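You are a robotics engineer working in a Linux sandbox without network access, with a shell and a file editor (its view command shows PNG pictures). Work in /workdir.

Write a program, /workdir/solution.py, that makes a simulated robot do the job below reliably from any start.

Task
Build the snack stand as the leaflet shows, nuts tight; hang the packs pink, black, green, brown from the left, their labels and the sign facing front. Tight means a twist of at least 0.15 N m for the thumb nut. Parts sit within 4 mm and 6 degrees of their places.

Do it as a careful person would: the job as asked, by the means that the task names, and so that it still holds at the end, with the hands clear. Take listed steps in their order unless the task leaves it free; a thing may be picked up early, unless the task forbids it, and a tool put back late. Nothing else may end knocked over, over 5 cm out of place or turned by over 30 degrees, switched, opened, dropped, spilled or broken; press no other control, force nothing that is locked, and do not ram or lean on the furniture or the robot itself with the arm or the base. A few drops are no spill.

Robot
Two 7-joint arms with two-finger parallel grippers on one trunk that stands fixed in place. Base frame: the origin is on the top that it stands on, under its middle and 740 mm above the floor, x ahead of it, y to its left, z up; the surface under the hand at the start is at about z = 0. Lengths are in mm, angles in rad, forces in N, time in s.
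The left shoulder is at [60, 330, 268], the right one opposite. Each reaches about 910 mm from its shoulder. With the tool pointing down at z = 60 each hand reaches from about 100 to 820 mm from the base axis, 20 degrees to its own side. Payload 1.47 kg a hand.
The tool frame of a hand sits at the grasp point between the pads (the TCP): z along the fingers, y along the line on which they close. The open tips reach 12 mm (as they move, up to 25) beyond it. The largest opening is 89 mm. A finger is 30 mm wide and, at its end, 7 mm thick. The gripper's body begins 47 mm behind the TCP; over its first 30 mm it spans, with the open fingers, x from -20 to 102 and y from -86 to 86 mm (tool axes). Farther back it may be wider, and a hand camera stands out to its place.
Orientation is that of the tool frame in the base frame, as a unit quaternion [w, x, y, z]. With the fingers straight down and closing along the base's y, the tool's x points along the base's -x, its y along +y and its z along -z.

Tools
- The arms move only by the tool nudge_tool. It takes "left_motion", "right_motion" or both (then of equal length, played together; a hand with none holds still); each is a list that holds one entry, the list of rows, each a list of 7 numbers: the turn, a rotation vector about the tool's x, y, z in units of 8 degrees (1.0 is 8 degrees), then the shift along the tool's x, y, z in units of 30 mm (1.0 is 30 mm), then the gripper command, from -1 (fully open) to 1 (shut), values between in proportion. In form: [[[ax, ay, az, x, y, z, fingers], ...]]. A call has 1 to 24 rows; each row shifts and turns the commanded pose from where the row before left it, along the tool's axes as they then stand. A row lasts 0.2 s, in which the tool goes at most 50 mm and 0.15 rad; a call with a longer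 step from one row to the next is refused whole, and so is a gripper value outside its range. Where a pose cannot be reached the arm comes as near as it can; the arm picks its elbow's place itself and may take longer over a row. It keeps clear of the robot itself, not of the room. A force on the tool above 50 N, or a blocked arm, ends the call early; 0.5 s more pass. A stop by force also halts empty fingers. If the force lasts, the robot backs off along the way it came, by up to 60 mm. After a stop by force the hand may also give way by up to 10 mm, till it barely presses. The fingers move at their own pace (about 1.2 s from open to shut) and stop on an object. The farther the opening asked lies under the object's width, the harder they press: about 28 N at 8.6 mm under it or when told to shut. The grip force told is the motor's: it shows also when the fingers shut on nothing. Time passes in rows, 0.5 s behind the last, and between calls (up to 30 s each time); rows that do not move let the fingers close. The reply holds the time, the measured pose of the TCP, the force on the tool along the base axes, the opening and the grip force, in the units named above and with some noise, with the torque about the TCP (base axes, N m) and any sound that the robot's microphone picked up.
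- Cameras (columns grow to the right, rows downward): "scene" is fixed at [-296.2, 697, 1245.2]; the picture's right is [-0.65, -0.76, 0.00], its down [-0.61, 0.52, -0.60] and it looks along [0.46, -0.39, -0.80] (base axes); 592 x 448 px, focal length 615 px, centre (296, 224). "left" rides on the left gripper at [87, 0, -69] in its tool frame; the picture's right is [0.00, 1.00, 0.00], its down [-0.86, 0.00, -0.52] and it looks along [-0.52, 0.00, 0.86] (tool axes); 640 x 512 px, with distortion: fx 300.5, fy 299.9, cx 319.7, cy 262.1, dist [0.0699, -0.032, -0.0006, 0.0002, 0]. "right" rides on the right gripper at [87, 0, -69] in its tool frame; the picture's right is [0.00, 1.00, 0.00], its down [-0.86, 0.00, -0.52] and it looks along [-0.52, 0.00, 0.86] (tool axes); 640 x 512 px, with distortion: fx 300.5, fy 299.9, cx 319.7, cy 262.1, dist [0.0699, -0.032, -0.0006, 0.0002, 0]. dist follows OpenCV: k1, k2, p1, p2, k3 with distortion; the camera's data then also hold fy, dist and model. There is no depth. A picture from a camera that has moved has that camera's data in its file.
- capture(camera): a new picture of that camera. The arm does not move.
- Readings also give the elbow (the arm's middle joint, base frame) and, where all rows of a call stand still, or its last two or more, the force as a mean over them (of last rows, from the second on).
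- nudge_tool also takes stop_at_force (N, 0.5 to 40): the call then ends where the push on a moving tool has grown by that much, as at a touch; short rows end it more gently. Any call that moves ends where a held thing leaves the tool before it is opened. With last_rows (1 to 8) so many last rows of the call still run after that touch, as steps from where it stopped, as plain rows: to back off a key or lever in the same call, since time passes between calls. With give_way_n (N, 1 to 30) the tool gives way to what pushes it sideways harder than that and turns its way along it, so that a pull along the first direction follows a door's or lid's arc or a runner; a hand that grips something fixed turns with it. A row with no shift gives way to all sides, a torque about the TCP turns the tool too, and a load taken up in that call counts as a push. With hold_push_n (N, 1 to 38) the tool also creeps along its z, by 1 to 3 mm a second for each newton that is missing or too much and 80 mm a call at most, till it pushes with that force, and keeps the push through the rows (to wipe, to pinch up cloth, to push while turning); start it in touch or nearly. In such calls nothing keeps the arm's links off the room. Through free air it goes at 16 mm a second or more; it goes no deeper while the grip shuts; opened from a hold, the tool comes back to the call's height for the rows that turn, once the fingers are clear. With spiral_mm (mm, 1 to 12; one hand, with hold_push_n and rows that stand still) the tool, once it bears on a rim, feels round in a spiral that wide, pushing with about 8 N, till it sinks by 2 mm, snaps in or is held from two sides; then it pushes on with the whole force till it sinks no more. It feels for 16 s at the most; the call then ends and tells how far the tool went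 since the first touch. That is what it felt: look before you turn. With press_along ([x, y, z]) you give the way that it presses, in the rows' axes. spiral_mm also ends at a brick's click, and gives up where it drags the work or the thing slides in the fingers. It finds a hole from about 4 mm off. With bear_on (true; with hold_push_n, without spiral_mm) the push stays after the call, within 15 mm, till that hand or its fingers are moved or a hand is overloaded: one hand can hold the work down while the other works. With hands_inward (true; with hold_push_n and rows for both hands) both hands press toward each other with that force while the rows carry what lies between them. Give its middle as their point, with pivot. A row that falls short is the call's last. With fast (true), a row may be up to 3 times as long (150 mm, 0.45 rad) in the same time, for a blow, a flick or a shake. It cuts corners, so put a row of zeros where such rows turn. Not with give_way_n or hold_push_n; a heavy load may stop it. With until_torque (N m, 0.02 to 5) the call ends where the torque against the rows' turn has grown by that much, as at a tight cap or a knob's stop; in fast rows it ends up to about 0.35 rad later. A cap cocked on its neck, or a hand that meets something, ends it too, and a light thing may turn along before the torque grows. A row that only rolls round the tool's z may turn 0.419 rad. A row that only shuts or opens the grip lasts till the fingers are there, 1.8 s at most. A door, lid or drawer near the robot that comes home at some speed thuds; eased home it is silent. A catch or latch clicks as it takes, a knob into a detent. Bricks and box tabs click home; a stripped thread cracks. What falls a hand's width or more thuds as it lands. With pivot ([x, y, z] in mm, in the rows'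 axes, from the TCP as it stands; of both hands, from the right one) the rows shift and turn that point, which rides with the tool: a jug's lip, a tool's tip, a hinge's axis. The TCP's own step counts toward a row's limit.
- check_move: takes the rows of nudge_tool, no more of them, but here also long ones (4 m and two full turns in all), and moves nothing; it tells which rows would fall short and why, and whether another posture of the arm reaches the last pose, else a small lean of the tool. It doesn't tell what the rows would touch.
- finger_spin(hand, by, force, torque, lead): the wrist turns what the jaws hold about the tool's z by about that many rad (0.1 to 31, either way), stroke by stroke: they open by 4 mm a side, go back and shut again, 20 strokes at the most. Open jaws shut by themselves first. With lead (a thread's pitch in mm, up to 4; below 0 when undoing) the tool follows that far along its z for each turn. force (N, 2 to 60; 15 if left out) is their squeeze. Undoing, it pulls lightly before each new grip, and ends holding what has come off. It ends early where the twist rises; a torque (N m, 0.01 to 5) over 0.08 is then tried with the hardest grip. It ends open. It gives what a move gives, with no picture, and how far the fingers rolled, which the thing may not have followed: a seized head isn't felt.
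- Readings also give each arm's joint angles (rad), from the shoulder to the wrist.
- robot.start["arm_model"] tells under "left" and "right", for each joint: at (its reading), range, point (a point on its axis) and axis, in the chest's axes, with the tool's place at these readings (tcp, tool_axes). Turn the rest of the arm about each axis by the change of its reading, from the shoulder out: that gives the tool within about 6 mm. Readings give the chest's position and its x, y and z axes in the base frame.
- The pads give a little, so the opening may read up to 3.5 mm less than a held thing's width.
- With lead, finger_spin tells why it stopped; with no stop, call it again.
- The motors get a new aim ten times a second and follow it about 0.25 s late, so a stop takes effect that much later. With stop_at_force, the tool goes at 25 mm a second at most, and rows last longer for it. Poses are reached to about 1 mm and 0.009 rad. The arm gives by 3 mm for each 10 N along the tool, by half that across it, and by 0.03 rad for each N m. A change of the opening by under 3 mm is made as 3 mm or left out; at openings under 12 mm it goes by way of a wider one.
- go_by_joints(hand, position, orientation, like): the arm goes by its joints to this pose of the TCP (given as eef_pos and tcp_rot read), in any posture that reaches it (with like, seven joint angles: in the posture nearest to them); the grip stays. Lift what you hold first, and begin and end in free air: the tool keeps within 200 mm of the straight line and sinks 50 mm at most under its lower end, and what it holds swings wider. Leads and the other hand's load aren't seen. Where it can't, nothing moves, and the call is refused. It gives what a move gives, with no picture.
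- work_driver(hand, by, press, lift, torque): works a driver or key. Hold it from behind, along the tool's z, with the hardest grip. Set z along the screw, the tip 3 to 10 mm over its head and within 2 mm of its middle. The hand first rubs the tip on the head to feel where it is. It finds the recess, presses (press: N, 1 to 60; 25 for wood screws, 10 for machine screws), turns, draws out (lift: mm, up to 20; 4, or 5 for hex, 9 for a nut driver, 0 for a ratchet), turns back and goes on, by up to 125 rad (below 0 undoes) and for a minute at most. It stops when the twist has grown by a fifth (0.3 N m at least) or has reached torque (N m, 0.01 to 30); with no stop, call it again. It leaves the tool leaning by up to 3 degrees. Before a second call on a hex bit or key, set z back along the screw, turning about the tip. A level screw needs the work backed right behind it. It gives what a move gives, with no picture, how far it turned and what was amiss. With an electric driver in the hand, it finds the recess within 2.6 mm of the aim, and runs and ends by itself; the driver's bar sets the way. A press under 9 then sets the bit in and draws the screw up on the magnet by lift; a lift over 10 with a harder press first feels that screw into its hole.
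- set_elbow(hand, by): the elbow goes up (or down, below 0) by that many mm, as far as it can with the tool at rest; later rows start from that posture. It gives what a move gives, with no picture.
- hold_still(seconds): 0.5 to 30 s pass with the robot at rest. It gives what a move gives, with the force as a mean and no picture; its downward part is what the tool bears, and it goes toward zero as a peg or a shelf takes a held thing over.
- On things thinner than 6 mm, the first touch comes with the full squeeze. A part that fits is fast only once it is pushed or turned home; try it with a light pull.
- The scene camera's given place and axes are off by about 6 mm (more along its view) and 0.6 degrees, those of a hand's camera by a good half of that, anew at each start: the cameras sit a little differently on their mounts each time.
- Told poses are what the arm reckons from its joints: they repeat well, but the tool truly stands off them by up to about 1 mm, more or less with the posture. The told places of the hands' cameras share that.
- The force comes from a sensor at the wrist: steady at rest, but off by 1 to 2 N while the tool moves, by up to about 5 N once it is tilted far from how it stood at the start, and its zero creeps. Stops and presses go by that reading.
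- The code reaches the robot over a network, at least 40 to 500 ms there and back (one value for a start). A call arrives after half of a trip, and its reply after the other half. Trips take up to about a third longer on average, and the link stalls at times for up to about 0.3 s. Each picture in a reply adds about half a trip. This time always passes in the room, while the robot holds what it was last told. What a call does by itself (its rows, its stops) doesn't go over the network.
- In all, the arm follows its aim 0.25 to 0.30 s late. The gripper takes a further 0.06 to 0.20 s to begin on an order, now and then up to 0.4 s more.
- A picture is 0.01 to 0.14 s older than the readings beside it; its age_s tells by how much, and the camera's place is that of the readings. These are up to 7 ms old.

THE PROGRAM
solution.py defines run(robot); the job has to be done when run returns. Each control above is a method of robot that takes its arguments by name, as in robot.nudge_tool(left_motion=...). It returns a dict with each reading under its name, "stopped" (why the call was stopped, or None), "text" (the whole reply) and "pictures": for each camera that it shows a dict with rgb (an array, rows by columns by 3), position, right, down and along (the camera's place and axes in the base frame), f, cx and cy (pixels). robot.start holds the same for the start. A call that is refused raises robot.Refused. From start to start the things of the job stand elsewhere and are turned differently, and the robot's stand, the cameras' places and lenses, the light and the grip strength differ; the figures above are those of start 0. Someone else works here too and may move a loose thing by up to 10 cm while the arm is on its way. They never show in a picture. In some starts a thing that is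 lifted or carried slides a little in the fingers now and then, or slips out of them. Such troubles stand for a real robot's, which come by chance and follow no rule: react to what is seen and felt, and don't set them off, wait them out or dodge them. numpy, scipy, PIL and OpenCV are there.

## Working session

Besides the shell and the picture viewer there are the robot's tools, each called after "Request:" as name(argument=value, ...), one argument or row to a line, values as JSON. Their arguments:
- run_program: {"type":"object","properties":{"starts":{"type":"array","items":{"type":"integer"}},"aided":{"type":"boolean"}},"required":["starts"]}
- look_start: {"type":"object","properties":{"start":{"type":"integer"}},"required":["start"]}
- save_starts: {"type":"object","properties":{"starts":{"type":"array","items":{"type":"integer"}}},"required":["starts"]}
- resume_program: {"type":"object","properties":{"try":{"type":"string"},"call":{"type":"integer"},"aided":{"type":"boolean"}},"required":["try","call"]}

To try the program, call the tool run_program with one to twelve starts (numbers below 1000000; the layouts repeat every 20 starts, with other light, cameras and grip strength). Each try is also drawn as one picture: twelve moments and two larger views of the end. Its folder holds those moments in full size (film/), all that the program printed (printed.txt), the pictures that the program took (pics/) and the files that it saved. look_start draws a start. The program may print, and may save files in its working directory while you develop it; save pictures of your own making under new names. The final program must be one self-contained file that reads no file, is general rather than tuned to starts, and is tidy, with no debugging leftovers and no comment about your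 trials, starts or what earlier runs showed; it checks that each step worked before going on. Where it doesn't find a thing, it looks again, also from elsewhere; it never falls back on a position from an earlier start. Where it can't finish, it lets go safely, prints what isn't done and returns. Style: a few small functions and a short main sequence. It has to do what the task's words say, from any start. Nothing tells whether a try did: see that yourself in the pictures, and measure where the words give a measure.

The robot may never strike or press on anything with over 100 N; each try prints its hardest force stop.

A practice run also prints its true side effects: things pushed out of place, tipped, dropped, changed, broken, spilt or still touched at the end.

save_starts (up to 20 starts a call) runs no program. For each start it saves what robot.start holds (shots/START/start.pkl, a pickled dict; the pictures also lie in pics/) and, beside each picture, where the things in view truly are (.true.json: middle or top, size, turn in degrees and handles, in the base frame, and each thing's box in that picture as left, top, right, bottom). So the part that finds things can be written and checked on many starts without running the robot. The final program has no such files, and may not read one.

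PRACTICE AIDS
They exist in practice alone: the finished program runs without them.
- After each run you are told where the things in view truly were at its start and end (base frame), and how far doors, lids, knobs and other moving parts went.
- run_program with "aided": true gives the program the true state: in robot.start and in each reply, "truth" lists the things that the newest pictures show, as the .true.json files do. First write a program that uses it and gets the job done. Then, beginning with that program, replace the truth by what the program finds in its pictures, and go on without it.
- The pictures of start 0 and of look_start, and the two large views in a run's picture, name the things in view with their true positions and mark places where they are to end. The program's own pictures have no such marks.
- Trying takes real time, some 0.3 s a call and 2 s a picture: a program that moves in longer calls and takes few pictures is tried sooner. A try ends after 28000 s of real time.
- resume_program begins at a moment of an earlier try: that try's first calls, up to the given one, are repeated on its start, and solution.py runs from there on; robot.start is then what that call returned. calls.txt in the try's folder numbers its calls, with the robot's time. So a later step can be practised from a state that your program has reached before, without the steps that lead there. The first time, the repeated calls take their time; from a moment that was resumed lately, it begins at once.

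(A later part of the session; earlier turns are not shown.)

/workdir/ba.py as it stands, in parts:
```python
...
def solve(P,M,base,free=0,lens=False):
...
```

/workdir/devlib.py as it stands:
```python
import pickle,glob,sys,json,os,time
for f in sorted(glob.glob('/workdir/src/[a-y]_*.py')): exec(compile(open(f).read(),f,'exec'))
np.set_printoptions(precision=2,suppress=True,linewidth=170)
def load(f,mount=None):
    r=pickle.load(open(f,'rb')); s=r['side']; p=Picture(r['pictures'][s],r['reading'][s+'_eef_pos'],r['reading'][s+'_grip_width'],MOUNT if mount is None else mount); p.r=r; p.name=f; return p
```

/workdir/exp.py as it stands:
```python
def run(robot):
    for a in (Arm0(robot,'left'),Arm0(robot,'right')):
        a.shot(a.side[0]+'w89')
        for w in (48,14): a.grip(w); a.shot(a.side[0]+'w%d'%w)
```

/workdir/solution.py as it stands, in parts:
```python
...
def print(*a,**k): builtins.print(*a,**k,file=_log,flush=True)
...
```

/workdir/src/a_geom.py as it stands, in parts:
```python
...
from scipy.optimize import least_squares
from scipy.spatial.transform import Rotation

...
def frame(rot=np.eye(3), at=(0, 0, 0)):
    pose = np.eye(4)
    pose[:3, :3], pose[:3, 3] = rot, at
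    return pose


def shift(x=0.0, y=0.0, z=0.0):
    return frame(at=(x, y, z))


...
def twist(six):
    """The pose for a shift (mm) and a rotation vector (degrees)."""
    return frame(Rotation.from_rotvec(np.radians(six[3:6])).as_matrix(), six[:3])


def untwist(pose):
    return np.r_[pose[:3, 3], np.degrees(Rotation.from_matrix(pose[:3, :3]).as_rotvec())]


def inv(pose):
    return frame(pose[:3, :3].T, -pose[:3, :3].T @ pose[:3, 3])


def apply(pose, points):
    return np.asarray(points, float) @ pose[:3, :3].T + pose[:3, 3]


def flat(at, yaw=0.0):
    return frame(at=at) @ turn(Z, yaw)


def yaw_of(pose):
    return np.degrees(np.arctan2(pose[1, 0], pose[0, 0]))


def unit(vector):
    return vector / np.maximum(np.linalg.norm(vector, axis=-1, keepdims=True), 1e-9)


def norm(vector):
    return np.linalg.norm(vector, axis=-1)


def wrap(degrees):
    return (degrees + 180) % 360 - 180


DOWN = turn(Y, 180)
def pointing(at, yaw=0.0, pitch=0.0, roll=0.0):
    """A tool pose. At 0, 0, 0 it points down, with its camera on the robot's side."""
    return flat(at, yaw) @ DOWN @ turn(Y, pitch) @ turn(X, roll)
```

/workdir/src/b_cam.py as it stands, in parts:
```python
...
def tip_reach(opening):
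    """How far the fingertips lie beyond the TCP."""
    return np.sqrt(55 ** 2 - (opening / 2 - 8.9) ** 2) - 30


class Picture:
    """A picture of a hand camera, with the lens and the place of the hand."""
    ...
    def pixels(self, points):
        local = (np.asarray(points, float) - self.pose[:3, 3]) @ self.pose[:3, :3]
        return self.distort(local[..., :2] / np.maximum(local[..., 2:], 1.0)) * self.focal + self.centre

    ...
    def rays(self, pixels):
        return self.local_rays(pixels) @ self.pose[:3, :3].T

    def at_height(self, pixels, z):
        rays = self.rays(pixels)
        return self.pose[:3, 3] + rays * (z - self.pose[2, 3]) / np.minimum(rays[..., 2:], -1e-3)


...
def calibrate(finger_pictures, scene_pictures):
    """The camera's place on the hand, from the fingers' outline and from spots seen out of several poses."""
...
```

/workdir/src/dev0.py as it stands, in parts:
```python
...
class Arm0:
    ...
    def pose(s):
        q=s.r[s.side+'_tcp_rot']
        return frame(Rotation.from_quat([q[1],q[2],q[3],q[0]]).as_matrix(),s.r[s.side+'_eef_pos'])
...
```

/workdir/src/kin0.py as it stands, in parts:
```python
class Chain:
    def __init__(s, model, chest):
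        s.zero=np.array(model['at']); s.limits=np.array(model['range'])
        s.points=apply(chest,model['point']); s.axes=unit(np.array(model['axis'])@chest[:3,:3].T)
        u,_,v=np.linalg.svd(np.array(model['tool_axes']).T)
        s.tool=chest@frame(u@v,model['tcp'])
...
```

View /workdir/tmp/a.png

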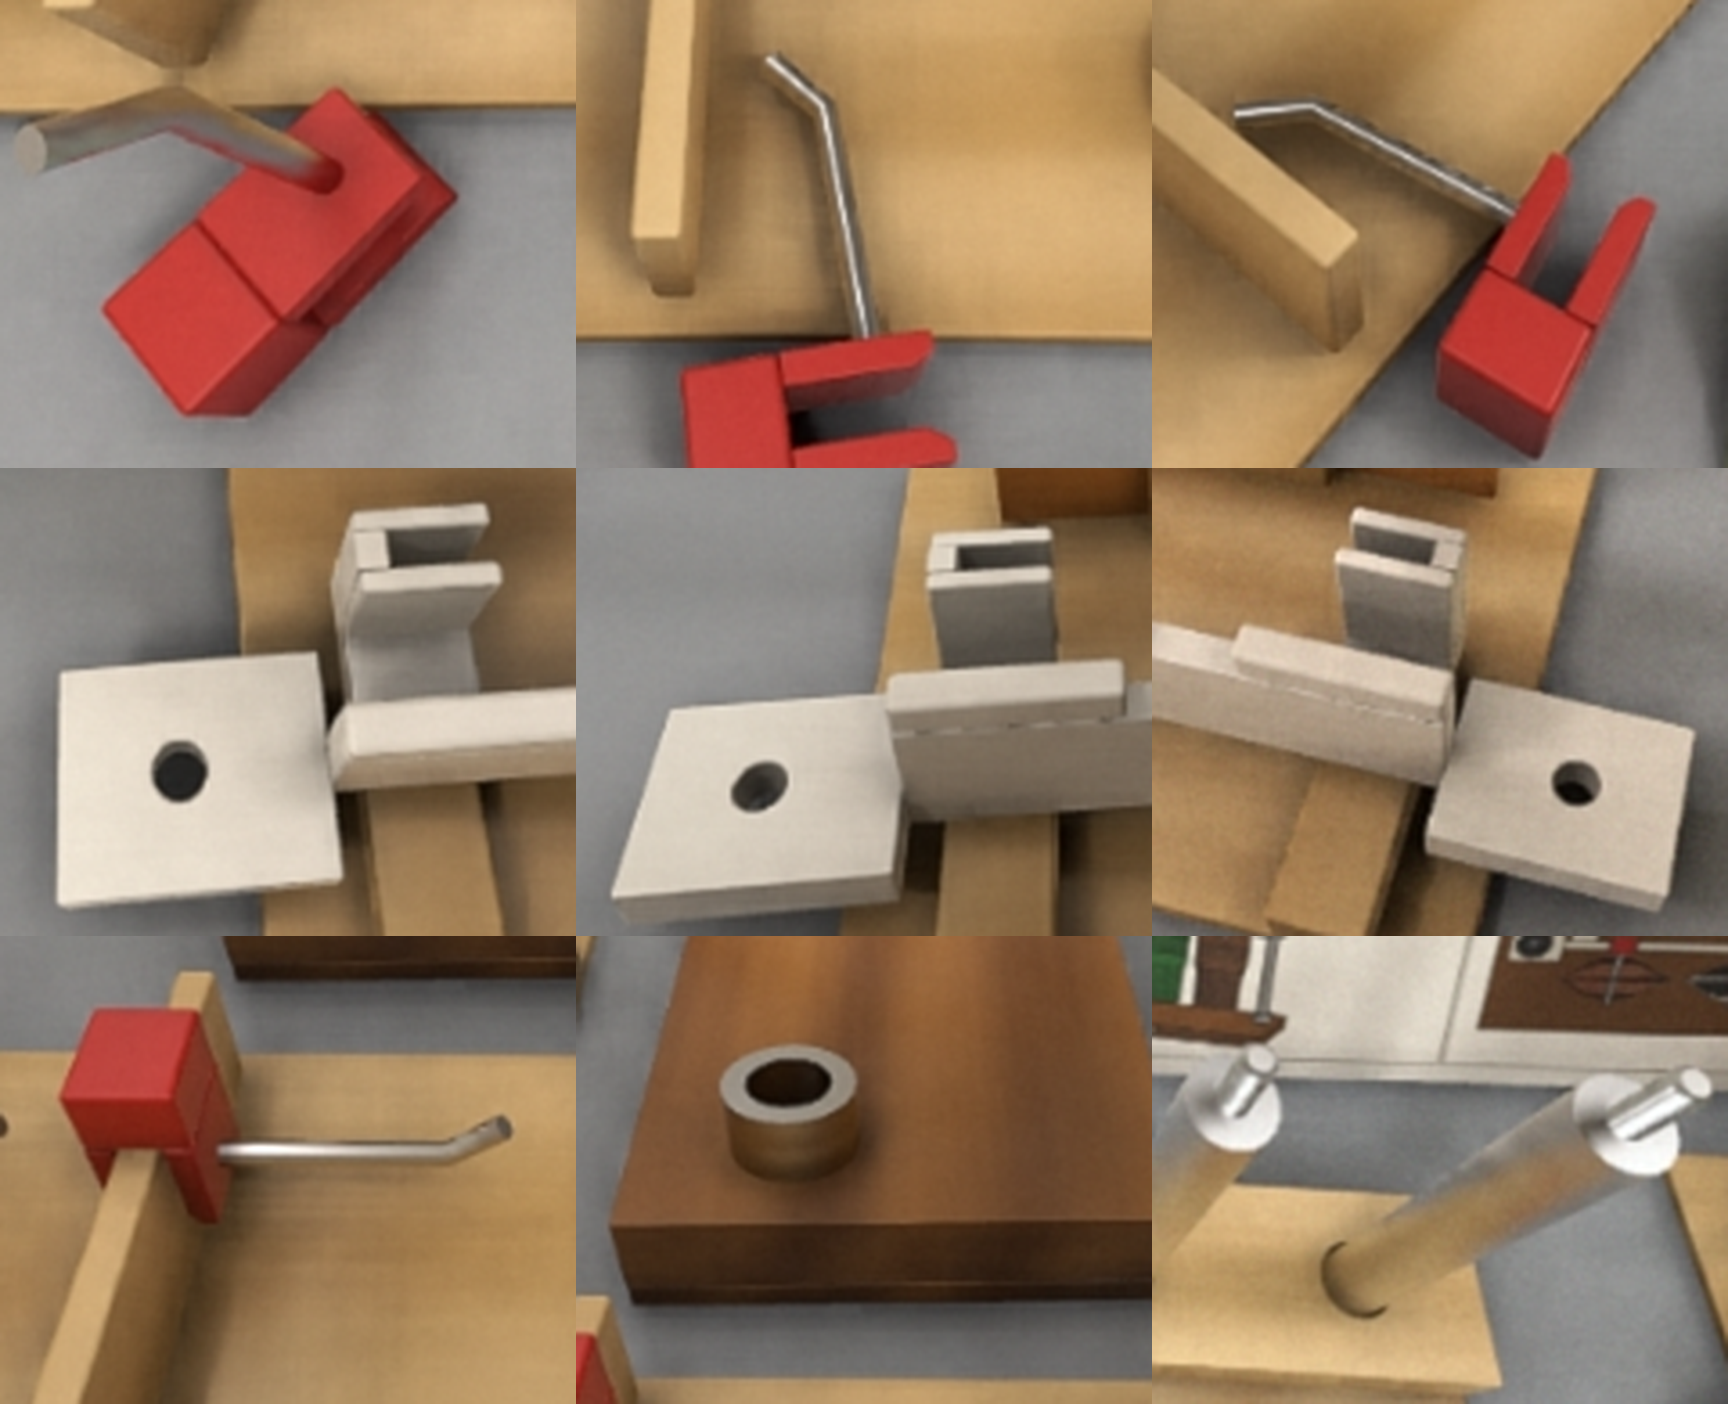

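```bash
cd /workdir; cat > tri.py <<'E'
exec(open('/workdir/devlib.py').read())
M=pickle.load(open('/workdir/tmp/mounts.pkl','rb'))
def tri(*obs):
    A=np.zeros((3,3));b=np.zeros(3)
    for p,px in obs:
        r=p.rays(px);Q=np.eye(3)-np.outer(r,r);A+=Q;b+=Q@p.pose[:3,3]
    x=np.linalg.solve(A,b);return x
class Tile:
    def __init__(s,p,x0,y0,ox,oy,sc): s.p=p;s.a=(x0,y0,ox,oy,sc)
    def __call__(s,u,v):
        x0,y0,ox,oy,sc=s.a; return s.p,np.array([639-(x0+(u-ox+.5)/sc-.5),511-(y0+(v-oy+.5)/sc-.5)])
    def z(s,u,v,z): p,px=s(u,v); return p.at_height(px,z)
E
cat > /tmp/t.py <<'E'
exec(open('tri.py').read())
d='runs/004_start5/'
T=[Tile(load(d+n+'.pkl',M[5,'r' if n=='r2' else 'l']),x,y,576*(k%3),468*(k//3),3.6) for k,(n,x,y) in enumerate([('h2',80,320),('h2',260,255),('h3',250,265),('r0',255,295),('r1',160,280),('r2',240,195),('h5',170,230),('h5',220,140)])]
H=inv(flat((256,380,0),112))
for n,a,b in[('tip',(772,60),(1237,115)),('bend',(826,108),(1312,107)),('topfront',(681,374),(1440,345)),('joint',(778,354),(1490,263)),('cheek',(932,331),(1558,152))]:
    print(n,apply(H,tri(T[1](*a),T[2](*b))))
for n,b in[('topfront',(1440,345)),('topback',(1552,412)),('backbot',(1656,205)),('jointback',(1594,328)),('slotf',(1519,279)),('slotb',(1566,311)),('cheekf',(1558,152)),('root',(1513,212))]: print(n,apply(H,T[2].z(*b,17 if n!='root' else 8.5)))
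print('on back');H=inv(flat((325,408,0),-39))
for b in[(103,308),(186,412),(333,88),(421,182),(200,220),(320,175)]: print(apply(H,T[0].z(*b,16)))
print('rail');H=inv(flat((362,-35,0),5))
for n,a,b in[('FL',(57,903),(612,895)),('BL',(62,673),(670,711)),('FR',(342,877),(893,876)),('hole',(180,771),(759,786)),('cBL',(352,511),(932,535)),('cBR',(488,505),(1051,528)),('cFR',(501,578),(1052,580)),('cFL',(360,587),(929,587)),('sBL',(386,532),(957,546)),('sFL',(388,568),(958,570)),('barB',(345,705),(890,676)),('barF',(350,752),(888,703))]:
    print(n,apply(H,tri(T[3](*a),T[4](*b))))
print('hole',T[3].z(151,771,20)-T[3].z(209,771,20))
for b,z in[((1576,783),20),((1693,731),20),((1668,888),20),((1660,908),14)]: print('right',apply(H,T[5].z(*b,z)))
print('socket',T[7].z(720,1084,36)-T[7].z(857,1084,36),T[7].z(746,1082,36)-T[7].z(832,1082,36),apply(inv(flat((228,23,0),2)),[T[7].z(788,1084,36),T[7].z(610,1223,20),T[7].z(632,1303,0)]))
print('hook on bar',[T[6].z(*b,42) for b in[(93,1009),(198,1009),(176,1100),(61,1098)]])
E
python3 /tmp/t.py
```

```text
tip [-27.72   7.81   7.95]
bend [-17.57  12.35   8.02]
topfront [ 11.63 -19.13  17.63]
joint [14.27 -7.7  18.12]
cheek [18.63 10.88 16.93]
topfront [ 11.46 -18.84  17.  ]
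topback [ 25.51 -22.01  17.  ]
backbot [32.54  7.05 17.  ]
jointback [ 28.13 -11.18  17.  ]
slotf [18.3  -8.14 17.  ]
slotb [ 24.57 -10.22  17.  ]
cheekf [18.98 10.66 17.  ]
root [14.96  4.83  8.5 ]
on back
[ 7.32 14.48 16.  ]
[-8.39 14.37 16.  ]
[  7.66 -15.37  16.  ]
[ -9.37 -15.13  16.  ]
[ 7.    2.93 16.  ]
[ 0.45 -8.37 16.  ]
rail
FL [-18.67 206.11  21.67]
BL [  8.6  205.98  21.3 ]
FR [-18.98 170.53  20.68]
hole [ -5.26 190.29  21.95]
cBL [ 20.73 165.98  42.78]
cBR [ 20.04 148.22  43.45]
cFR [ 10.76 148.28  42.47]
cFL [ 11.16 166.01  42.04]
sBL [ 17.35 162.07  43.65]
sFL [ 13.17 162.08  42.82]
barB [ -2.61 169.95  41.1 ]
barF [ -7.72 169.87  42.1 ]
hole [-0.03  7.75  0.  ]
right [  -7.24 -189.65   20.  ]
right [   6.26 -205.61   20.  ]
right [ -20.12 -205.66   20.  ]
right [ -21.15 -205.68   14.  ]
socket [26.12  0.51  0.  ] [16.44  0.33  0.  ] [[ 23.07 190.83  36.  ]
 [ 56.44 212.17  20.  ]
 [ 56.12 213.49   0.  ]]
hook on bar [array([278.9 , 286.12,  42.  ]), array([264.3 , 285.98,  42.  ]), array([263.49, 302.43,  42.  ]), array([278.4 , 302.15,  42.  ])]
```

```bash
cd /workdir
cat > /tmp/t.py <<'E'
exec(open('tri.py').read())
from PIL import Image,ImageDraw
def sp(st):
    d=pickle.load(open(f'shots/{st}/start.pkl','rb'))['pictures']['scene']; p=Picture(d,(0,0,0),0,np.eye(4)); p.pose=frame(np.c_[d['right'],d['down'],d['along']],d['position']); return p
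# pixel readings from the montages (tile offsets removed)
p=sp(12); print('12 corner',p.at_height([345,140],0)); 
out=[]
for st in(12,4,18,16):
    p=sp(st); im=cv2.resize(p.rgb,None,fx=1.5,fy=1.5)
    for x in range(-200,900,100):
        for y in range(-900,900,100):
            u=tuple(((p.pixels([x,y,0])+.5)*1.5).astype(int)); cv2.circle(im,u,2,(255,0,0) if x in(0,700) or y in(0,-700) else (0,0,255),-1)
    out.append(im)
cv2.imwrite('tmp/a.png',np.vstack([np.hstack(out[:2]),np.hstack(out[2:])])[...,::-1])
E
python3 /tmp/t.py
```

```text
12 corner [ 565.96 -451.61    0.  ]
```

View /workdir/tmp/a.png

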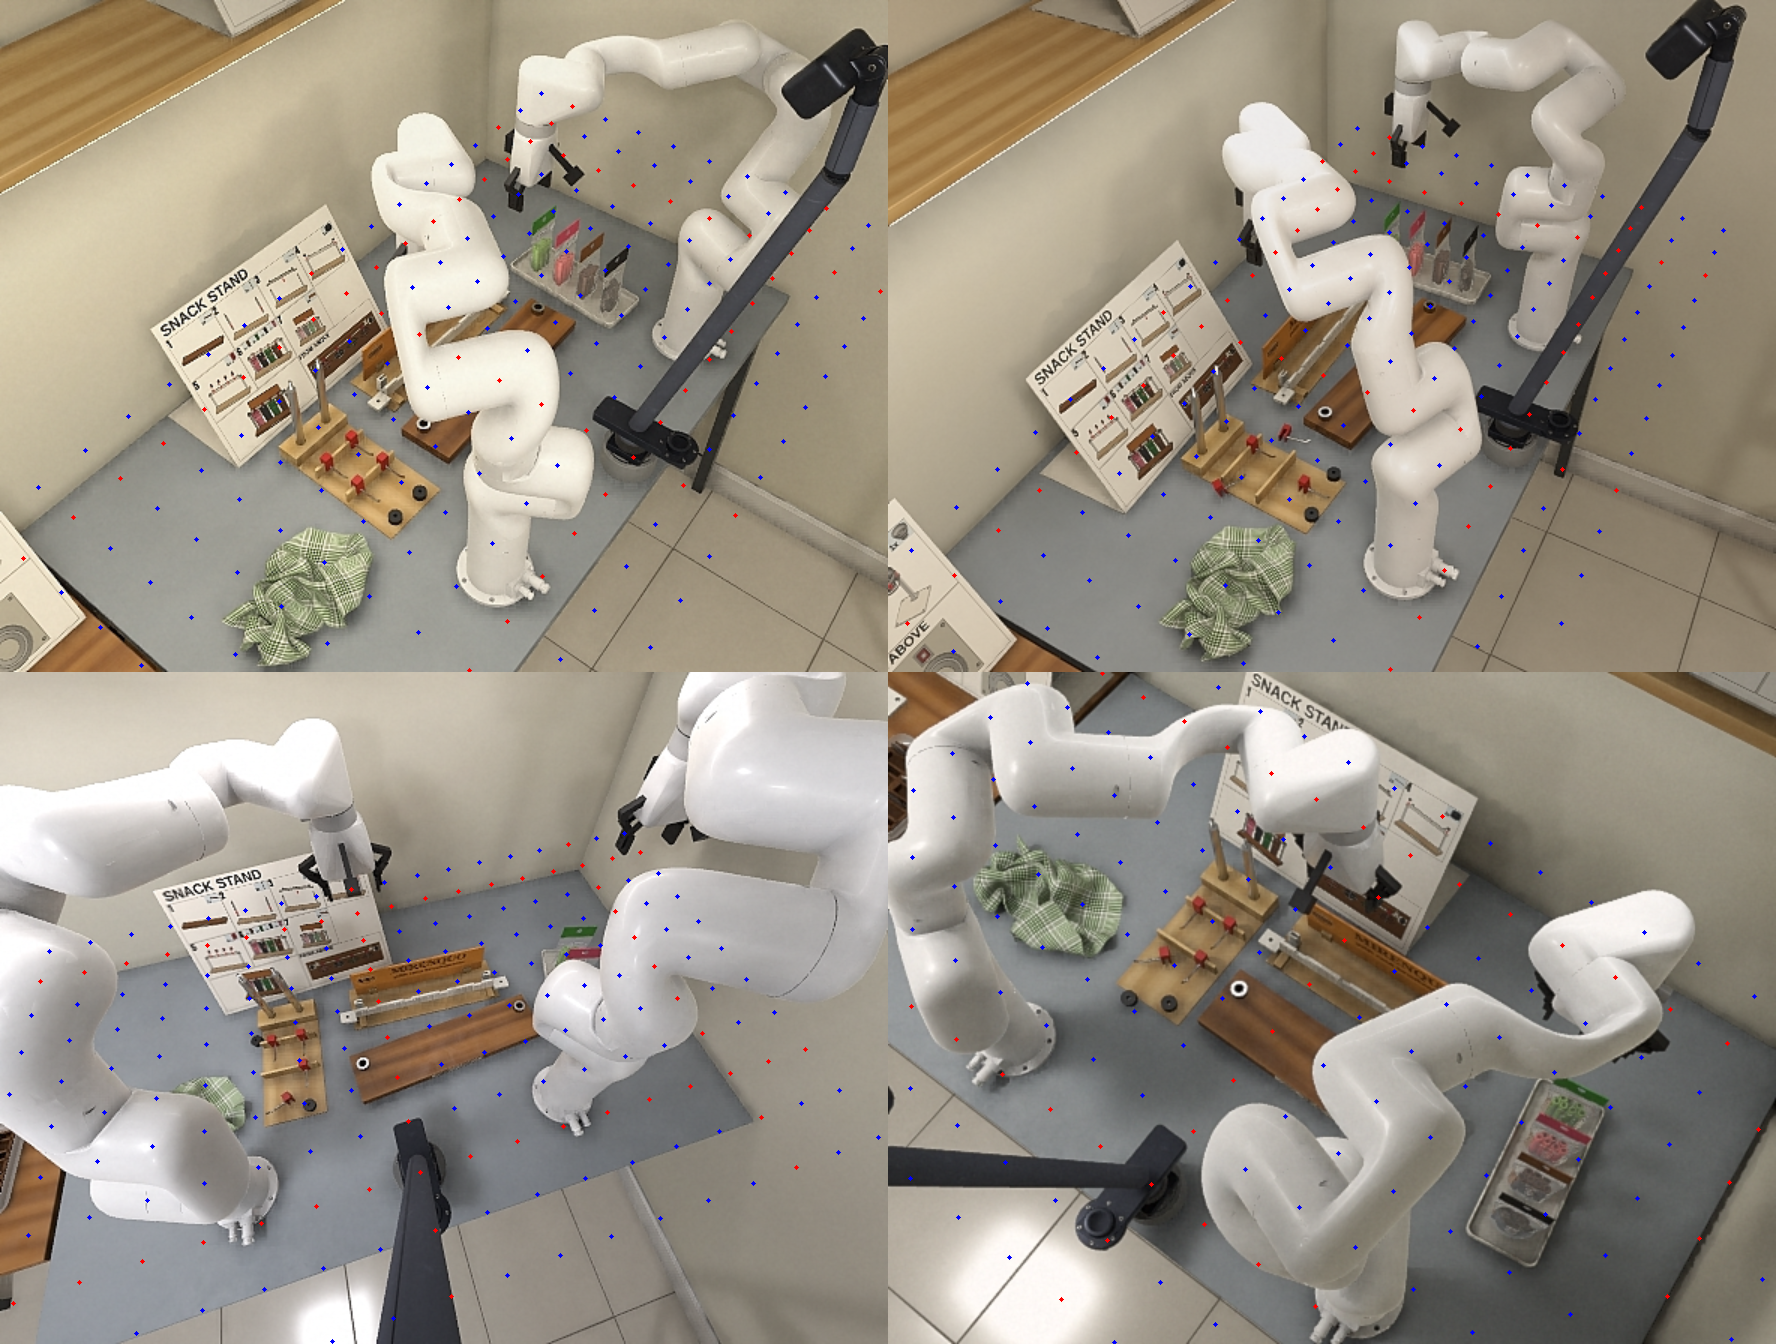

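```bash
cd /workdir
cat > src/c_world.py <<'E'


# ---------------------------------------------------------------- solids and clearance

def box(x0, x1, y0, y1, z0, z1):
    return np.array(list(itertools.product((x0, x1), (y0, y1), (z0, z1))), float)


def rod(start, end, radius, sides=16):
    axis = unit(np.subtract(end, start))
    across = unit(np.cross(axis, X if abs(axis[0]) < 0.7 else Y))
    angles = np.linspace(0, 2 * np.pi, sides, endpoint=False)[:, None]
    ring = radius * (np.cos(angles) * across + np.sin(angles) * np.cross(axis, across))
    return np.vstack([ring + start, ring + end])


def mirrored(solids):
    return solids + [solid * (1, -1, 1) for solid in solids]


def finger_solids(opening):
    """The fingers and their links, in the tool frame."""
    gap, tip = opening / 2, tip_reach(opening)
    link = np.vstack([box(-15, 15, gap + 3, gap + 20, tip - 52, tip - 38),
                      box(-15, 15, gap + 12, gap + 34, tip - 69, tip - 55)])
    knuckle = np.vstack([box(-15, 15, gap + 3, gap + 20, tip - 52, tip - 40), box(-15, 15, 12, 44, -90, -70)])
    return mirrored([box(-16, 16, gap, gap + 7, tip - 39, tip),
                     box(-11, 11, gap + 7, gap + 13.5, tip - 50, tip - 13), link, knuckle])


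def hand_balls(opening):
    """The gripper and its camera as balls (x, y, z, radius) in the tool frame."""
    gap, tip = opening / 2, tip_reach(opening)
    side = [(x, gap + y, tip - z, 1.0) for x in (-15, -7.5, 0, 7.5, 15) for y in (1, 6) for z in (1, 7, 14, 24, 37)]
    side += [(x, gap + 9.5, tip - z, 4.0) for x in (-7, 7) for z in (17, 27, 37)]
    side += [(x, gap + y, tip - z, 9.0) for x in (-8, 8) for y, z in ((12, 46), (19, 54), (26, 62), (18, 78))]
    side += [(0, 30, -82, 30.0), (0, 22, -115, 34.0), (88, 10, -76, 21.0)]
    middle = [(0, 0, -75, 32.0), (0, 0, -110, 40.0), (0, 0, -150, 44.0), (68, 0, -100, 14.0), (50, 0, -122, 14.0)]
    return np.array(side + [(x, -y, z, r) for x, y, z, r in side] + middle)


def balls_on(solids, spacing=12.0):
    """Points (radius 0) spread through the solids' boxes."""
    points = []
    for solid in solids:
        axes = [np.linspace(low, high, int((high - low) / spacing) + 2) for low, high in zip(solid.min(0), solid.max(0))]
        points += list(itertools.product(*axes, [0.0]))
    return np.array(points)


def placed(pose, balls):
    return np.c_[apply(pose, balls[:, :3]), balls[:, 3]]


class Room:
    """What the arms must not touch, as named sets of boxes."""

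    def __init__(self):
        self.boxes = {}

    def put(self, name, pose, solids):
        self.boxes[name] = [(pose @ frame(at=(solid.min(0) + solid.max(0)) / 2), np.ptp(solid, axis=0) / 2)
                            for solid in solids]

    def remove(self, name):
        self.boxes.pop(name, None)

    def clearance(self, balls, ignore=()):
        """The gap between each ball and the nearest box."""
        centres = balls[..., :3]
        low, high = centres.reshape(-1, 3).min(0) - 110, centres.reshape(-1, 3).max(0) + 110
        gaps = np.full(centres.shape[:-1], 110.0)
        for name, boxes in self.boxes.items():
            for pose, half in boxes if name not in ignore else ():
                reach = np.abs(pose[:3, :3]) @ half
                if (pose[:3, 3] + reach > low).all() and (pose[:3, 3] - reach < high).all():
                    outside = np.abs((centres - pose[:3, 3]) @ pose[:3, :3]) - half
                    gaps = np.minimum(gaps, norm(np.maximum(outside, 0)) + np.minimum(outside.max(-1), 0))
        return gaps - balls[..., 3]


# ---------------------------------------------------------------- arm kinematics

def between(start, end, step=45.0, angle=8.0):
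    """Poses along the straight way from start (left out) to end."""
    spin, way = untwist(inv(start) @ end)[3:], end[:3, 3] - start[:3, 3]
    count = int(max(1, np.ceil(norm(way) / step), np.ceil(norm(spin) / angle)))
    return [frame(at=way * k / count) @ start @ twist(np.r_[0, 0, 0, spin * k / count]) for k in range(1, count + 1)]


class Chain:
    """The joints of one arm. All methods work on many postures at once."""

    def __init__(self, model, chest):
        self.zero, self.limits = np.array(model["at"]), np.array(model["range"])
        self.points, self.axes = apply(chest, model["point"]), unit(np.array(model["axis"]) @ chest[:3, :3].T)
        left, _, right = np.linalg.svd(np.array(model["tool_axes"]).T)
        self.tool = chest @ frame(left @ right, model["tcp"])

    def forward(self, joints):
        """The tool's poses and the joints' points and axes."""
        rot, at, points, axes = np.tile(np.eye(3), (len(joints), 1, 1)), np.zeros((len(joints), 3)), [], []
        for point, axis, angles in zip(self.points, self.axes, (joints - self.zero).T[..., None, None]):
            points.append(rot @ point + at)
            axes.append(rot @ axis)
            cross = np.cross(np.eye(3), axis)
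            rot = rot @ (np.eye(3) + np.sin(angles) * cross + (1 - np.cos(angles)) * (cross @ cross))
            at = points[-1] - rot @ point
        poses = np.tile(np.eye(4), (len(joints), 1, 1))
        poses[:, :3, :3], poses[:, :3, 3] = rot, at
        return poses @ self.tool, np.stack(points, 1), np.stack(axes, 1)

    def solve(self, pose, joints, steps=8, weights=np.ones(7)):
        """The postures nearest to these that reach the pose, and which of them got there."""
        joints = np.array(joints, float)
        for _ in range(steps):
            tools, points, axes = self.forward(joints)
            error = np.c_[(pose[:3, 3] - tools[:, :3, 3]) / 300,
                          Rotation.from_matrix(pose[:3, :3] @ tools[:, :3, :3].transpose(0, 2, 1)).as_rotvec()]
            if np.abs(error).max() < 2e-3:
                break
            slope = np.concatenate([np.cross(axes, tools[:, None, :3, 3] - points) / 300, axes], 2) * weights[:, None]
            change = (slope @ np.linalg.solve(slope.transpose(0, 2, 1) @ slope + 1e-3 * np.eye(6), error[..., None]))
            joints += change[..., 0] * weights / np.maximum(1, np.abs(change).max(1) / 0.5)
        return joints, np.abs(error).max(1) < 4e-3

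    def slack(self, joints):
        return np.minimum(joints - self.limits[:, 0], self.limits[:, 1] - joints).min(-1)

    def postures(self, pose):
        """Different postures for one pose, within the joints' ranges."""
        way = pose[:3, 3] - 150 * pose[:3, 2] - self.points[0]
        heading = np.arctan2(way[1], way[0]) * np.sign(self.axes[0, 2])
        seeds = [(heading + swing, -0.3, -swing, 2.1, wrist, 1.3 if abs(wrist) < 2 else -1.0, 0)
                 for swing in (0, -0.25, 0.25, -0.5, 0.5, -0.8, 0.8, -1.1, 1.1) for wrist in (0, -1.2, 1.2, -2.6, 2.6)]
        joints, reached = self.solve(pose, seeds, 30, np.array([0.15, 1, 1, 1, 1, 1, 1]))
        joints[:, ::2] = np.radians(wrap(np.degrees(joints[:, ::2])))
        joints = joints[reached & (self.slack(joints) > 0.03)]
        return joints[np.unique(np.round(joints / 0.15), axis=0, return_index=True)[1]]

    def balls(self, joints, hand):
        """Balls for the upper arm (first four), the forearm and wrist (next seven) and the hand."""
        tools, points, axes = self.forward(joints)
        shoulder, top, elbow, wrist, flange = (points[:, k] for k in (1, 2, 3, 4, 6))
        root = wrist + axes[:, 4] * ((elbow - wrist) * axes[:, 4]).sum(1, keepdims=True)
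        links = [(shoulder + (top - shoulder) * part, 58) for part in (0.35, 0.65, 0.9)] + [(elbow, 68)]
        links += [(root + (wrist - root) * part, radius) for part, radius in ((0.15, 52), (0.35, 48), (0.55, 46), (0.78, 50))]
        links += [(wrist, 58), (flange + 80 * -tools[:, :3, 2], 50), (flange + 30 * -tools[:, :3, 2], 44)]
        arm = np.stack([np.c_[centre, np.full(len(joints), radius)] for centre, radius in links], 1)
        centres = np.einsum("nij,kj->nki", tools[:, :3, :3], hand[:, :3]) + tools[:, None, :3, 3]
        return np.concatenate([arm, np.dstack([centres, np.tile(hand[:, 3], (len(joints), 1))])], 1)
E
cat > src/d_arm.py <<'E'


# ---------------------------------------------------------------- moving the arms

class Failed(Exception):
    """A step did not work out."""


class Arm:
    """One arm with its gripper and its camera."""

    def __init__(self, robot, side, reading, room):
        self.robot, self.side, self.reading, self.room = robot, side, reading, room
        self.chain = Chain(reading["arm_model"][side], frame(np.array(reading["chest axes"]).T, reading["chest position"]))
        self.aim, self.asked = self.pose, self.width
        self.mount, self.load, self.other = MOUNT, np.zeros((0, 4)), None

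    @property
    def pose(self):
        w, x, y, z = self.reading[self.side + "_tcp_rot"]
        return frame(Rotation.from_quat([x, y, z, w]).as_matrix(), self.reading[self.side + "_eef_pos"])

    @property
    def joints(self):
        return np.array(self.reading[self.side + "_joint angles"])

    @property
    def width(self):
        return self.reading[self.side + "_grip_width"]

    @property
    def force(self):
        return np.array(self.reading[self.side + "_ft_force"])

    @property
    def torque(self):
        return np.array(self.reading[self.side + "_wrist_torque"])

    def call(self, control, **arguments):
        """Runs a control of the robot and tells why it stopped, if it did."""
        self.reading.update(getattr(self.robot, control)(**arguments))
        return self.reading["stopped"]

    def capture(self):
        data = self.robot.capture(camera=self.side)["pictures"][self.side]
        return Picture(data, self.pose[:3, 3], self.width, self.mount)

    def play(self, steps, **options):
        """Plays (pose, opening) steps as rows and tells why they stopped, if they did."""
        for first in range(0, len(steps), 24):
            rows = []
            for pose, opening in steps[first:first + 24]:
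                change = untwist(inv(self.aim) @ pose)
                rows.append([*map(float, change[3:] / 8), *map(float, change[:3] / 30),
                             float(np.clip(1 - 2 * opening / 89, -1, 1))])
                self.aim, self.asked = pose, opening
            stopped = self.call("nudge_tool", **{self.side + "_motion": [rows]}, **options)
            off = untwist(inv(self.aim) @ self.pose)
            if stopped or "hold_push_n" in options or "give_way_n" in options \
                    or norm(off[:3]) > 2.5 + 0.3 * norm(self.force) or norm(off[3:]) > 1.5 + 2 * norm(self.torque):
                self.aim = self.pose
            if stopped:
                return stopped
        return None

    def move(self, *poses, step=40.0, angle=7.0, **options):
        """Straight moves through the poses."""
        way = [self.aim]
        for pose in poses:
            way += between(way[-1], pose, step, angle)
        return self.play([(pose, self.asked) for pose in way[1:]], **options)

    def settle(self, pose, within=0.35):
        """A straight move in free air, corrected till the hand reads the pose."""
        self.move(pose)
        for _ in range(3):
            off = untwist(inv(self.pose) @ pose)
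            if norm(off[:3]) < within and norm(off[3:]) < within / 2:
                break
            self.move(self.aim @ twist(off))
            self.aim = pose

    def grip(self, opening):
        self.play([(self.aim, opening)])
        return self.width

    def gaps(self, joints, opening=None, ignore=()):
        """The clearance of each posture to the room, the other arm and the arm's own column."""
        balls = self.chain.balls(joints, np.vstack([hand_balls(opening or self.width), self.load]))
        other = self.other.chain.balls(self.other.joints[None], np.vstack([hand_balls(self.other.width)[-23:],
                                                                         self.other.load[::5]]))[0]
        columns = [np.array([(*arm.chain.points[0][:2], z, radius) for z, radius in
                             ((-20, 66), (40, 48), (90, 48), (140, 48), (190, 50), (250, 56), (290, 56))])
                   for arm in (self, self.other)]
        gaps = self.room.clearance(balls, ignore).min(1)
        for mine, theirs in ((balls, np.vstack([other, columns[1]]) + (0, 0, 0, 15)), (balls[:, 8:], columns[0])):
            apart = cdist(mine[..., :3].reshape(-1, 3), theirs[:, :3]) - theirs[:, 3]
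            gaps = np.minimum(gaps, (apart.min(1).reshape(len(joints), -1) - mine[..., 3]).min(1))
        return gaps

    def choices(self, pose, then=(), margin=3.0, ignore=()):
        """Postures for the pose, best first, from which the straight moves to the next poses work too."""
        start = joints = self.chain.postures(pose)
        if not len(start):
            return start
        good, slack = self.gaps(start) > margin, self.chain.slack(start)
        for before, after in zip((pose, *then), then):
            for point in between(before, after, 30.0):
                joints, reached = self.chain.solve(point, joints)
                slack, good = np.minimum(slack, self.chain.slack(joints)), good & reached
            good &= self.room.clearance(self.chain.balls(joints, np.zeros((0, 4))), ignore).min(1) > margin
        cost = (np.abs(start[:, 2]) + 0.3 * np.abs(start[:, 4]) + 0.25 * np.abs(start - self.joints).sum(1)
                + 8 * np.maximum(0, 0.3 - slack))
        order = np.argsort(cost)
        return start[order[(good & (slack > 0.04))[order]]]

    def is_clear(self, start, end, margin, upright):
        """Whether the straight way in joint space is free, and keeps the tool's lean where that is asked."""
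        way = np.linspace(start, end, int(np.abs(end - start).max() / 0.05) + 3)
        tools = self.chain.forward(way)[0]
        if upright and -tools[:, 2, 2].max() < np.cos(np.arccos(-tools[[0, -1], 2, 2].max()) + np.radians(20)):
            return False
        from_ends = np.minimum(norm(tools[:, :3, 3] - tools[0, :3, 3]), norm(tools[:, :3, 3] - tools[-1, :3, 3]))
        needed = np.minimum(margin, self.gaps(way[[0, -1]]).min() - 1.5 + 0.15 * from_ends)
        return all((self.gaps(way[k::4]) >= needed[k::4]).all() for k in (2, 0, 1, 3) if k < len(way))

    def raised(self, joints):
        """The posture and some like it with the hand higher."""
        pose, found = self.chain.forward(joints[None])[0][0], [joints]
        for height in range(30, 331, 30):
            joints, reached = self.chain.solve(shift(z=height) @ pose, np.atleast_2d(joints))
            if not reached[0] or self.chain.slack(joints[0]) < 0.02:
                break
            found += [joints[0]] if height in (60, 150, 240, 330) else []
        return found

    def route(self, goal, margin, upright):
        """Postures that lead to the goal through free air, or None."""
        starts, ends = self.raised(self.joints), self.raised(goal)
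        starts = [joints for k, joints in enumerate(starts) if k == 0 or self.is_clear(starts[0], joints, margin, upright)]
        ends = [joints for k, joints in enumerate(ends) if k == 0 or self.is_clear(joints, goal, margin, upright)]
        for i, j in sorted(itertools.product(range(len(starts)), range(len(ends))), key=sum):
            if self.is_clear(starts[i], ends[j], margin, upright):
                return [starts[i]] * (i > 0) + [ends[j]] * (j > 0) + [goal]
        dice = np.random.default_rng(0)
        for spread in np.linspace(0.1, 0.8, 80):
            start, end = starts[dice.integers(len(starts))], ends[dice.integers(len(ends))]
            via = (start + end) / 2 + dice.normal(0, spread, 7)
            tool = self.chain.forward(via[None])[0][0]
            if self.chain.slack(via) > 0.1 and self.gaps(via[None])[0] > margin + 10 and (not upright or tool[2, 2] < -0.9) \
                    and self.is_clear(start, via, margin, upright) and self.is_clear(via, end, margin, upright):
                return [start, via, end, goal]
        return None

    def swing(self, goal, pose=None):
        """Goes to a posture by the joints, in legs short enough that the tool keeps near a straight line."""
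        start = self.joints
        tools = self.chain.forward(np.linspace(start, goal, 9))[0]
        bulge = tools[:, :3, 3] - np.linspace(tools[0, :3, 3], tools[-1, :3, 3], 9)
        if norm(bulge).max() > 130 or tools[:, 2, 3].min() < tools[[0, -1], 2, 3].min() - 30:
            self.swing((start + goal) / 2)
            return self.swing(goal, pose)
        if pose is None and np.abs(goal - start).max() < 0.03:
            return None
        pose = tools[-1] if pose is None else pose
        x, y, z, w = map(float, Rotation.from_matrix(pose[:3, :3]).as_quat())
        stopped = self.call("go_by_joints", hand=self.side, position=pose[:3, 3].tolist(), orientation=[w, x, y, z],
                            like=goal.tolist())
        self.aim = self.pose if stopped else pose
        if stopped:
            raise Failed(f"the {self.side} arm was stopped on its way: {stopped}")
        return None

    def travel(self, pose, then=(), margin=15.0, upright=False, ignore=()):
        """Goes to the pose through free air, in a posture that suits the moves after it. Tells whether it could."""
        for goal in self.choices(pose, then, ignore=ignore)[:5]:
            legs = self.route(goal, margin, upright)
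            if legs:
                try:
                    for leg in legs[:-1]:
                        self.swing(leg)
                    self.swing(goal, pose)
                    return True
                except self.robot.Refused:
                    continue
        return False
E
sed -i 's/^from scipy.spatial.transform/from scipy.spatial.distance import cdist\nfrom scipy.spatial.transform/' src/a_geom.py
cat > src/zdev.py <<'E'
# development wrappers: logging + picture dumps
import pickle,builtins,time,os,traceback
np.set_printoptions(precision=2,suppress=True,linewidth=200)
_log=open('log.txt','w')
def log(*a,**k): builtins.print(*a,**k,file=_log,flush=True)
_N=[0]
_call=Arm.call
def call(self,control,**kw):
    _N[0]+=1
    try: s=_call(self,control,**kw)
    except self.robot.Refused as e:
        _N[0]-=1; log('   REFUSED',control,str(e)[:300]); raise
    o={k:v for k,v in kw.items() if k not in('left_motion','right_motion','position','orientation','like','hand')}
    T=self.pose; n=len(kw.get(self.side+'_motion',[[]])[0]); r=self.reading
    extra=[l for l in r['text'].split('\n') if not l.startswith(('t:','left_','right_','chest','left joints','right joints','stopped'))]
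    log(f"  #{_N[0]} {self.side[0]} {control[:5]}{n or ''} t{r['t']} p{T[:3,3].round(1)} y{yaw_of(T@DOWN):.1f} z{T[:3,2].round(3)[:2]} w{self.width}/{r[self.side+'_gripper_force']:.0f} F{self.force} M{self.torque}",self.joints.round(1) if control[0]=='g' else '',o or '',(s or '')[:170],' | '.join(extra)[:300])
    return s
Arm.call=call
_cap=Arm.capture
def capture(self,name=None):
    _N[0]+=1
    r=self.robot.capture(camera=self.side); data=r['pictures'][self.side]
    p=Picture(data,self.pose[:3,3],self.width,self.mount); p.truth=r.get('truth')
    r['side']=self.side; r['reading']={k:v for k,v in self.reading.items() if k not in('pictures','text','truth','arm_model')}; r['mount']=self.mount
    name=name or '%03d%s'%(_N[0],self.side[0]); p.name=name
    data['rgb']=cv2.imencode('.png',data['rgb'][...,::-1])[1].tobytes(); open(name+'.png','wb').write(data['rgb']); data['rgb']=None
    pickle.dump(r,open(name+'.pkl','wb')); log(f'  #{_N[0]} picture',name)
    return p
Arm.capture=capture
def arms(robot):
    reading=dict(robot.start)
    if 'arm_model' not in reading: reading['arm_model']=pickle.load(open('/workdir/shots/0/start.pkl','rb'))['arm_model']
    room=Room(); L,R=Arm(robot,'left',reading,room),Arm(robot,'right',reading,room); L.other,R.other=R,L
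    room.put('walls',np.eye(4),[box(-200,900,-900,1200,-100,0),box(680,900,-900,1200,0,1200),box(430,900,-900,1200,730,1200),box(-65,60,-55,55,0,130),box(-60,40,-35,35,0,800),box(-80,160,-70,70,760,1100)])
    room.put('side wall',np.eye(4),[box(-500,900,-900,-520,0,1200)])
    return L,R,room
E
cat > solution.py <<'E'
import glob
for f in sorted(glob.glob('/workdir/src/[a-y]_*.py'))+['/workdir/src/zdev.py','/workdir/exp.py']: exec(compile(open(f).read(),f,'exec'))
E
cat > devlib.py <<'E'
import pickle,glob,sys,json,os,time
for f in sorted(glob.glob('/workdir/src/[a-y]_*.py')): exec(compile(open(f).read(),f,'exec'))
np.set_printoptions(precision=2,suppress=True,linewidth=170)
def load(f,mount=None):
    r=pickle.load(open(f,'rb')); s=r['side']; d=r['pictures'][s]
    if d['rgb'] is None: d['rgb']=cv2.imread(f[:-4]+'.png')[...,::-1]
    p=Picture(d,r['reading'][s+'_eef_pos'],r['reading'][s+'_grip_width'],r.get('mount',MOUNT) if mount is None else mount); p.r=r; p.name=f; return p
def truth(st):
    th={}
    for c in ['scene','left','right']:
        for t in json.load(open(f'/workdir/shots/{st%20}/pics/000_{c}.true.json'))['things']: th[(t['name'],tuple(t['centre']))]=t
    return list(th.values())
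E
cat > /tmp/t.py <<'E'
exec(open('devlib.py').read())
os.chdir('/tmp'); exec(open('/workdir/src/zdev.py').read())
class Rb:
    start=pickle.load(open('/workdir/shots/5/start.pkl','rb'))
L,R,room=arms(Rb)
print(L.gaps(L.joints[None]),R.gaps(R.joints[None]))
for a,T,then in[(L,pointing((130,330,500),-90),()),(R,pointing((130,-330,500),90),()),(L,pointing((185,293,130),180),[pointing((185,293,30),180)]),(L,pointing((157,397,130),-145),[pointing((157,397,30),-145)]),(L,pointing((185,293,130),-90),[pointing((185,293,30),-90)]),(L,pointing((300,290,330),-90,15),()),(L,pointing((300,290,330),90,15),())]:
    a.reading[a.side+'_grip_width']=40
    t=time.time(); c=a.choices(T,then); t1=time.time()-t; print(T[:3,3],len(a.chain.postures(T)),len(c),c[:2],round(t1,2))
    if len(c): t=time.time(); r=a.route(c[0],15,False); print('  route',r and len(r),round(time.time()-t,2))
E
python3 /tmp/t.py
```

```text
[42.] [-23.11]
[130. 330. 500.] 11 11 [[-0.02 -1.01  0.    1.89  0.    2.26  1.56]
 [ 0.22 -1.01 -0.03  1.89 -0.03  2.27  1.75]] 0.01
  route 1 0.06
[ 130. -330.  500.] 11 8 [[-0.02 -1.01  0.    1.89  0.    2.26  1.56]
 [ 0.22 -1.01 -0.03  1.89 -0.03  2.27  1.75]] 0.01
  route 2 0.07
[185. 293. 130.] 11 9 [[ 1.11 -0.65 -0.5   2.85  2.76 -0.92 -2.21]
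 [ 1.14 -0.66 -0.52  2.86  2.75 -0.92 -2.18]] 0.01
  route 1 0.05
[157. 397. 130.] 14 14 [[ 0.07 -0.67 -0.4   2.88  2.84 -0.91 -2.59]
 [-0.05 -0.64 -0.33  2.87  2.89 -0.89 -2.69]] 0.01
  route 1 0.05
[185. 293. 130.] 13 10 [[-0.46 -0.63  0.46  2.85 -2.8  -0.9  -1.86]
 [-0.49 -0.64  0.48  2.85 -2.78 -0.91 -1.89]] 0.01
  route 1 0.06
[300. 290. 330.] 23 23 [[ 0.52 -0.75 -0.07  2.37 -0.28  1.64  2.04]
 [ 0.3  -0.75  0.07  2.38 -0.2   1.6   1.92]] 0.01
  route 1 0.07
[300. 290. 330.] 25 24 [[ 0.02 -0.83 -0.07  2.44  0.21  1.54 -1.61]
 [ 0.04 -0.83 -0.08  2.44  0.2   1.54 -1.6 ]] 0.01
  route 1 0.07
```

```bash
cd /workdir; cat >> src/d_arm.py <<'E'


def viewing(target, distance, yaw, lean=0.0, above=15.0):
    """The tool pose whose camera sees the target clear of the fingers, along a ray that leans so far from the plumb."""
    pose = pointing((0, 0, 0), yaw, 31.1 - above - lean)
    ray = flat((0, 0, 0), yaw)[:3, :3] @ (np.sin(np.radians(lean)), 0, -np.cos(np.radians(lean)))
    return frame(pose[:3, :3], np.asarray(target) - distance * ray - apply(pose, MOUNT[:3, 3]))
E
cat > expbase.py <<'E'
def survey(L,R,room):
    room.put('all',np.eye(4),[box(130,560,-600,700,0,210),box(520,700,-100,700,0,270)])
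    out={}
    for a,views in((R,[((330,-60),0),((330,-280),-90),((350,-220),180)]),(L,[((320,180),20),((330,280),130),((330,290),-90)])):
        P=[]
        for k,(at,yaw) in enumerate(views):
            assert a.travel(viewing((*at,0),470,yaw)); P.append(a.capture(f'{a.side[0]}{k}'))
            if k==0: a.grip(14); F=[P[0],a.capture(a.side[0]+'f')]; a.grip(89)
        a.mount=calibrate(F,P); log(untwist(inv(MOUNT)@a.mount))
        if a is R: assert R.travel(pointing((130,-330,500),120))
    room.remove('all')
def T_(th,name): return sorted([t for t in th if name in t['name']],key=lambda t:t['centre'][1])
E
cat > exp.py <<'E'
exec(open('/workdir/expbase.py').read())
def run(robot):
    L,R,room=arms(robot); survey(L,R,room)
    room.put('low',np.eye(4),[box(130,560,-600,700,0,30),box(480,500,-170,160,0,95),box(200,440,-370,-280,0,150),box(560,700,-100,700,0,270)])
    B=flat((305,-8,0),0)
    for post,sy in(((476,282),-190),((479,346),190)):
        L.grip(40)
        G=pointing((*post,174),-90)
        assert L.travel(shift(z=70)@G,[G]); L.capture()
        L.move(G); L.grip(0); L.move(shift(z=130)@G); L.capture()
        S=pointing((*apply(B,(23,sy,0))[:2],174+32+5),-90 if sy>0 else -45)
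        assert L.travel(shift(z=90)@S,[S],upright=True); L.settle(S); L.capture()
        L.play([(L.aim,0)]*3,hold_push_n=20,spiral_mm=5)
        L.capture()
        L.grip(40); L.move(shift(z=90)@L.aim); r=L.capture(); log(T_(r.truth,'post'))
E
```

```text
(no output)
```

Request:
run_program(
  starts=[12],
  aided=true,
)

```text
start 12: the program ran to its end; ended at 121 s after 55 calls; force stops 0; side effects: none; picture: runs/007_start12/film.png
truly, at the start (base frame, mm): stand base middle [305.0, -8.0, 18.0], turned -90.0 degrees; post middle [479.0, 346.0, 101.0], turned -92.0 degrees; post middle [476.0, 282.0, 101.0], turned -92.0 degrees; notched rail middle [433.0, -7.0, 29.0], turned -92.0 degrees; stand sign middle [491.0, -8.0, 50.0], turned -92.0 degrees; hook middle [316.0, 352.0, 27.0], turned -92.0 degrees; pink wafer hang pack middle [351.0, -328.0, 77.0], turned -95.0 degrees; hook middle [314.0, 288.0, 27.0], turned -92.0 degrees; spiral biscuit hang pack middle [227.0, -317.0, 77.0], turned -95.0 degrees; hook middle [391.0, 349.0, 26.0], turned -92.0 degrees; green wafer hang pack middle [413.0, -334.0, 77.0], turned -95.0 degrees; hook middle [389.0, 285.0, 26.0], turned -92.0 degrees; chocolate wafer hang pack middle [290.0, -322.0, 77.0], turned -95.0 degrees; thumb nut middle [252.0, 354.0, 10.0], turned -92.0 degrees; thumb nut middle [249.0, 290.0, 10.0], turned -92.0 degrees; pouch tray middle [320.0, -325.0, 9.0], turned -95.0 degrees
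truly, at the end (base frame, mm): stand base middle [305.0, -10.0, 18.0], turned -90.0 degrees; post middle [97.0, 242.0, 8.0], turned -44.0 degrees; post middle [328.0, -200.0, 103.0], turned -36.0 degrees; notched rail middle [433.0, -7.0, 29.0], turned -92.0 degrees; stand sign middle [491.0, -8.0, 50.0], turned -92.0 degrees; hook middle [316.0, 352.0, 26.0], turned -92.0 degrees; pink wafer hang pack middle [351.0, -328.0, 77.0], turned -95.0 degrees; hook middle [313.0, 288.0, 27.0], turned -92.0 degrees; spiral biscuit hang pack middle [227.0, -317.0, 77.0], turned -95.0 degrees; hook middle [391.0, 349.0, 26.0], turned -92.0 degrees; green wafer hang pack middle [413.0, -334.0, 77.0], turned -95.0 degrees; hook middle [388.0, 285.0, 27.0], turned -92.0 degrees; chocolate wafer hang pack middle [290.0, -322.0, 77.0], turned -95.0 degrees; thumb nut middle [251.0, 355.0, 10.0], turned -92.0 degrees; thumb nut middle [249.0, 291.0, 10.0], turned -92.0 degrees; parts board middle [365.0, 318.0, 15.0], turned -92.0 degrees
```

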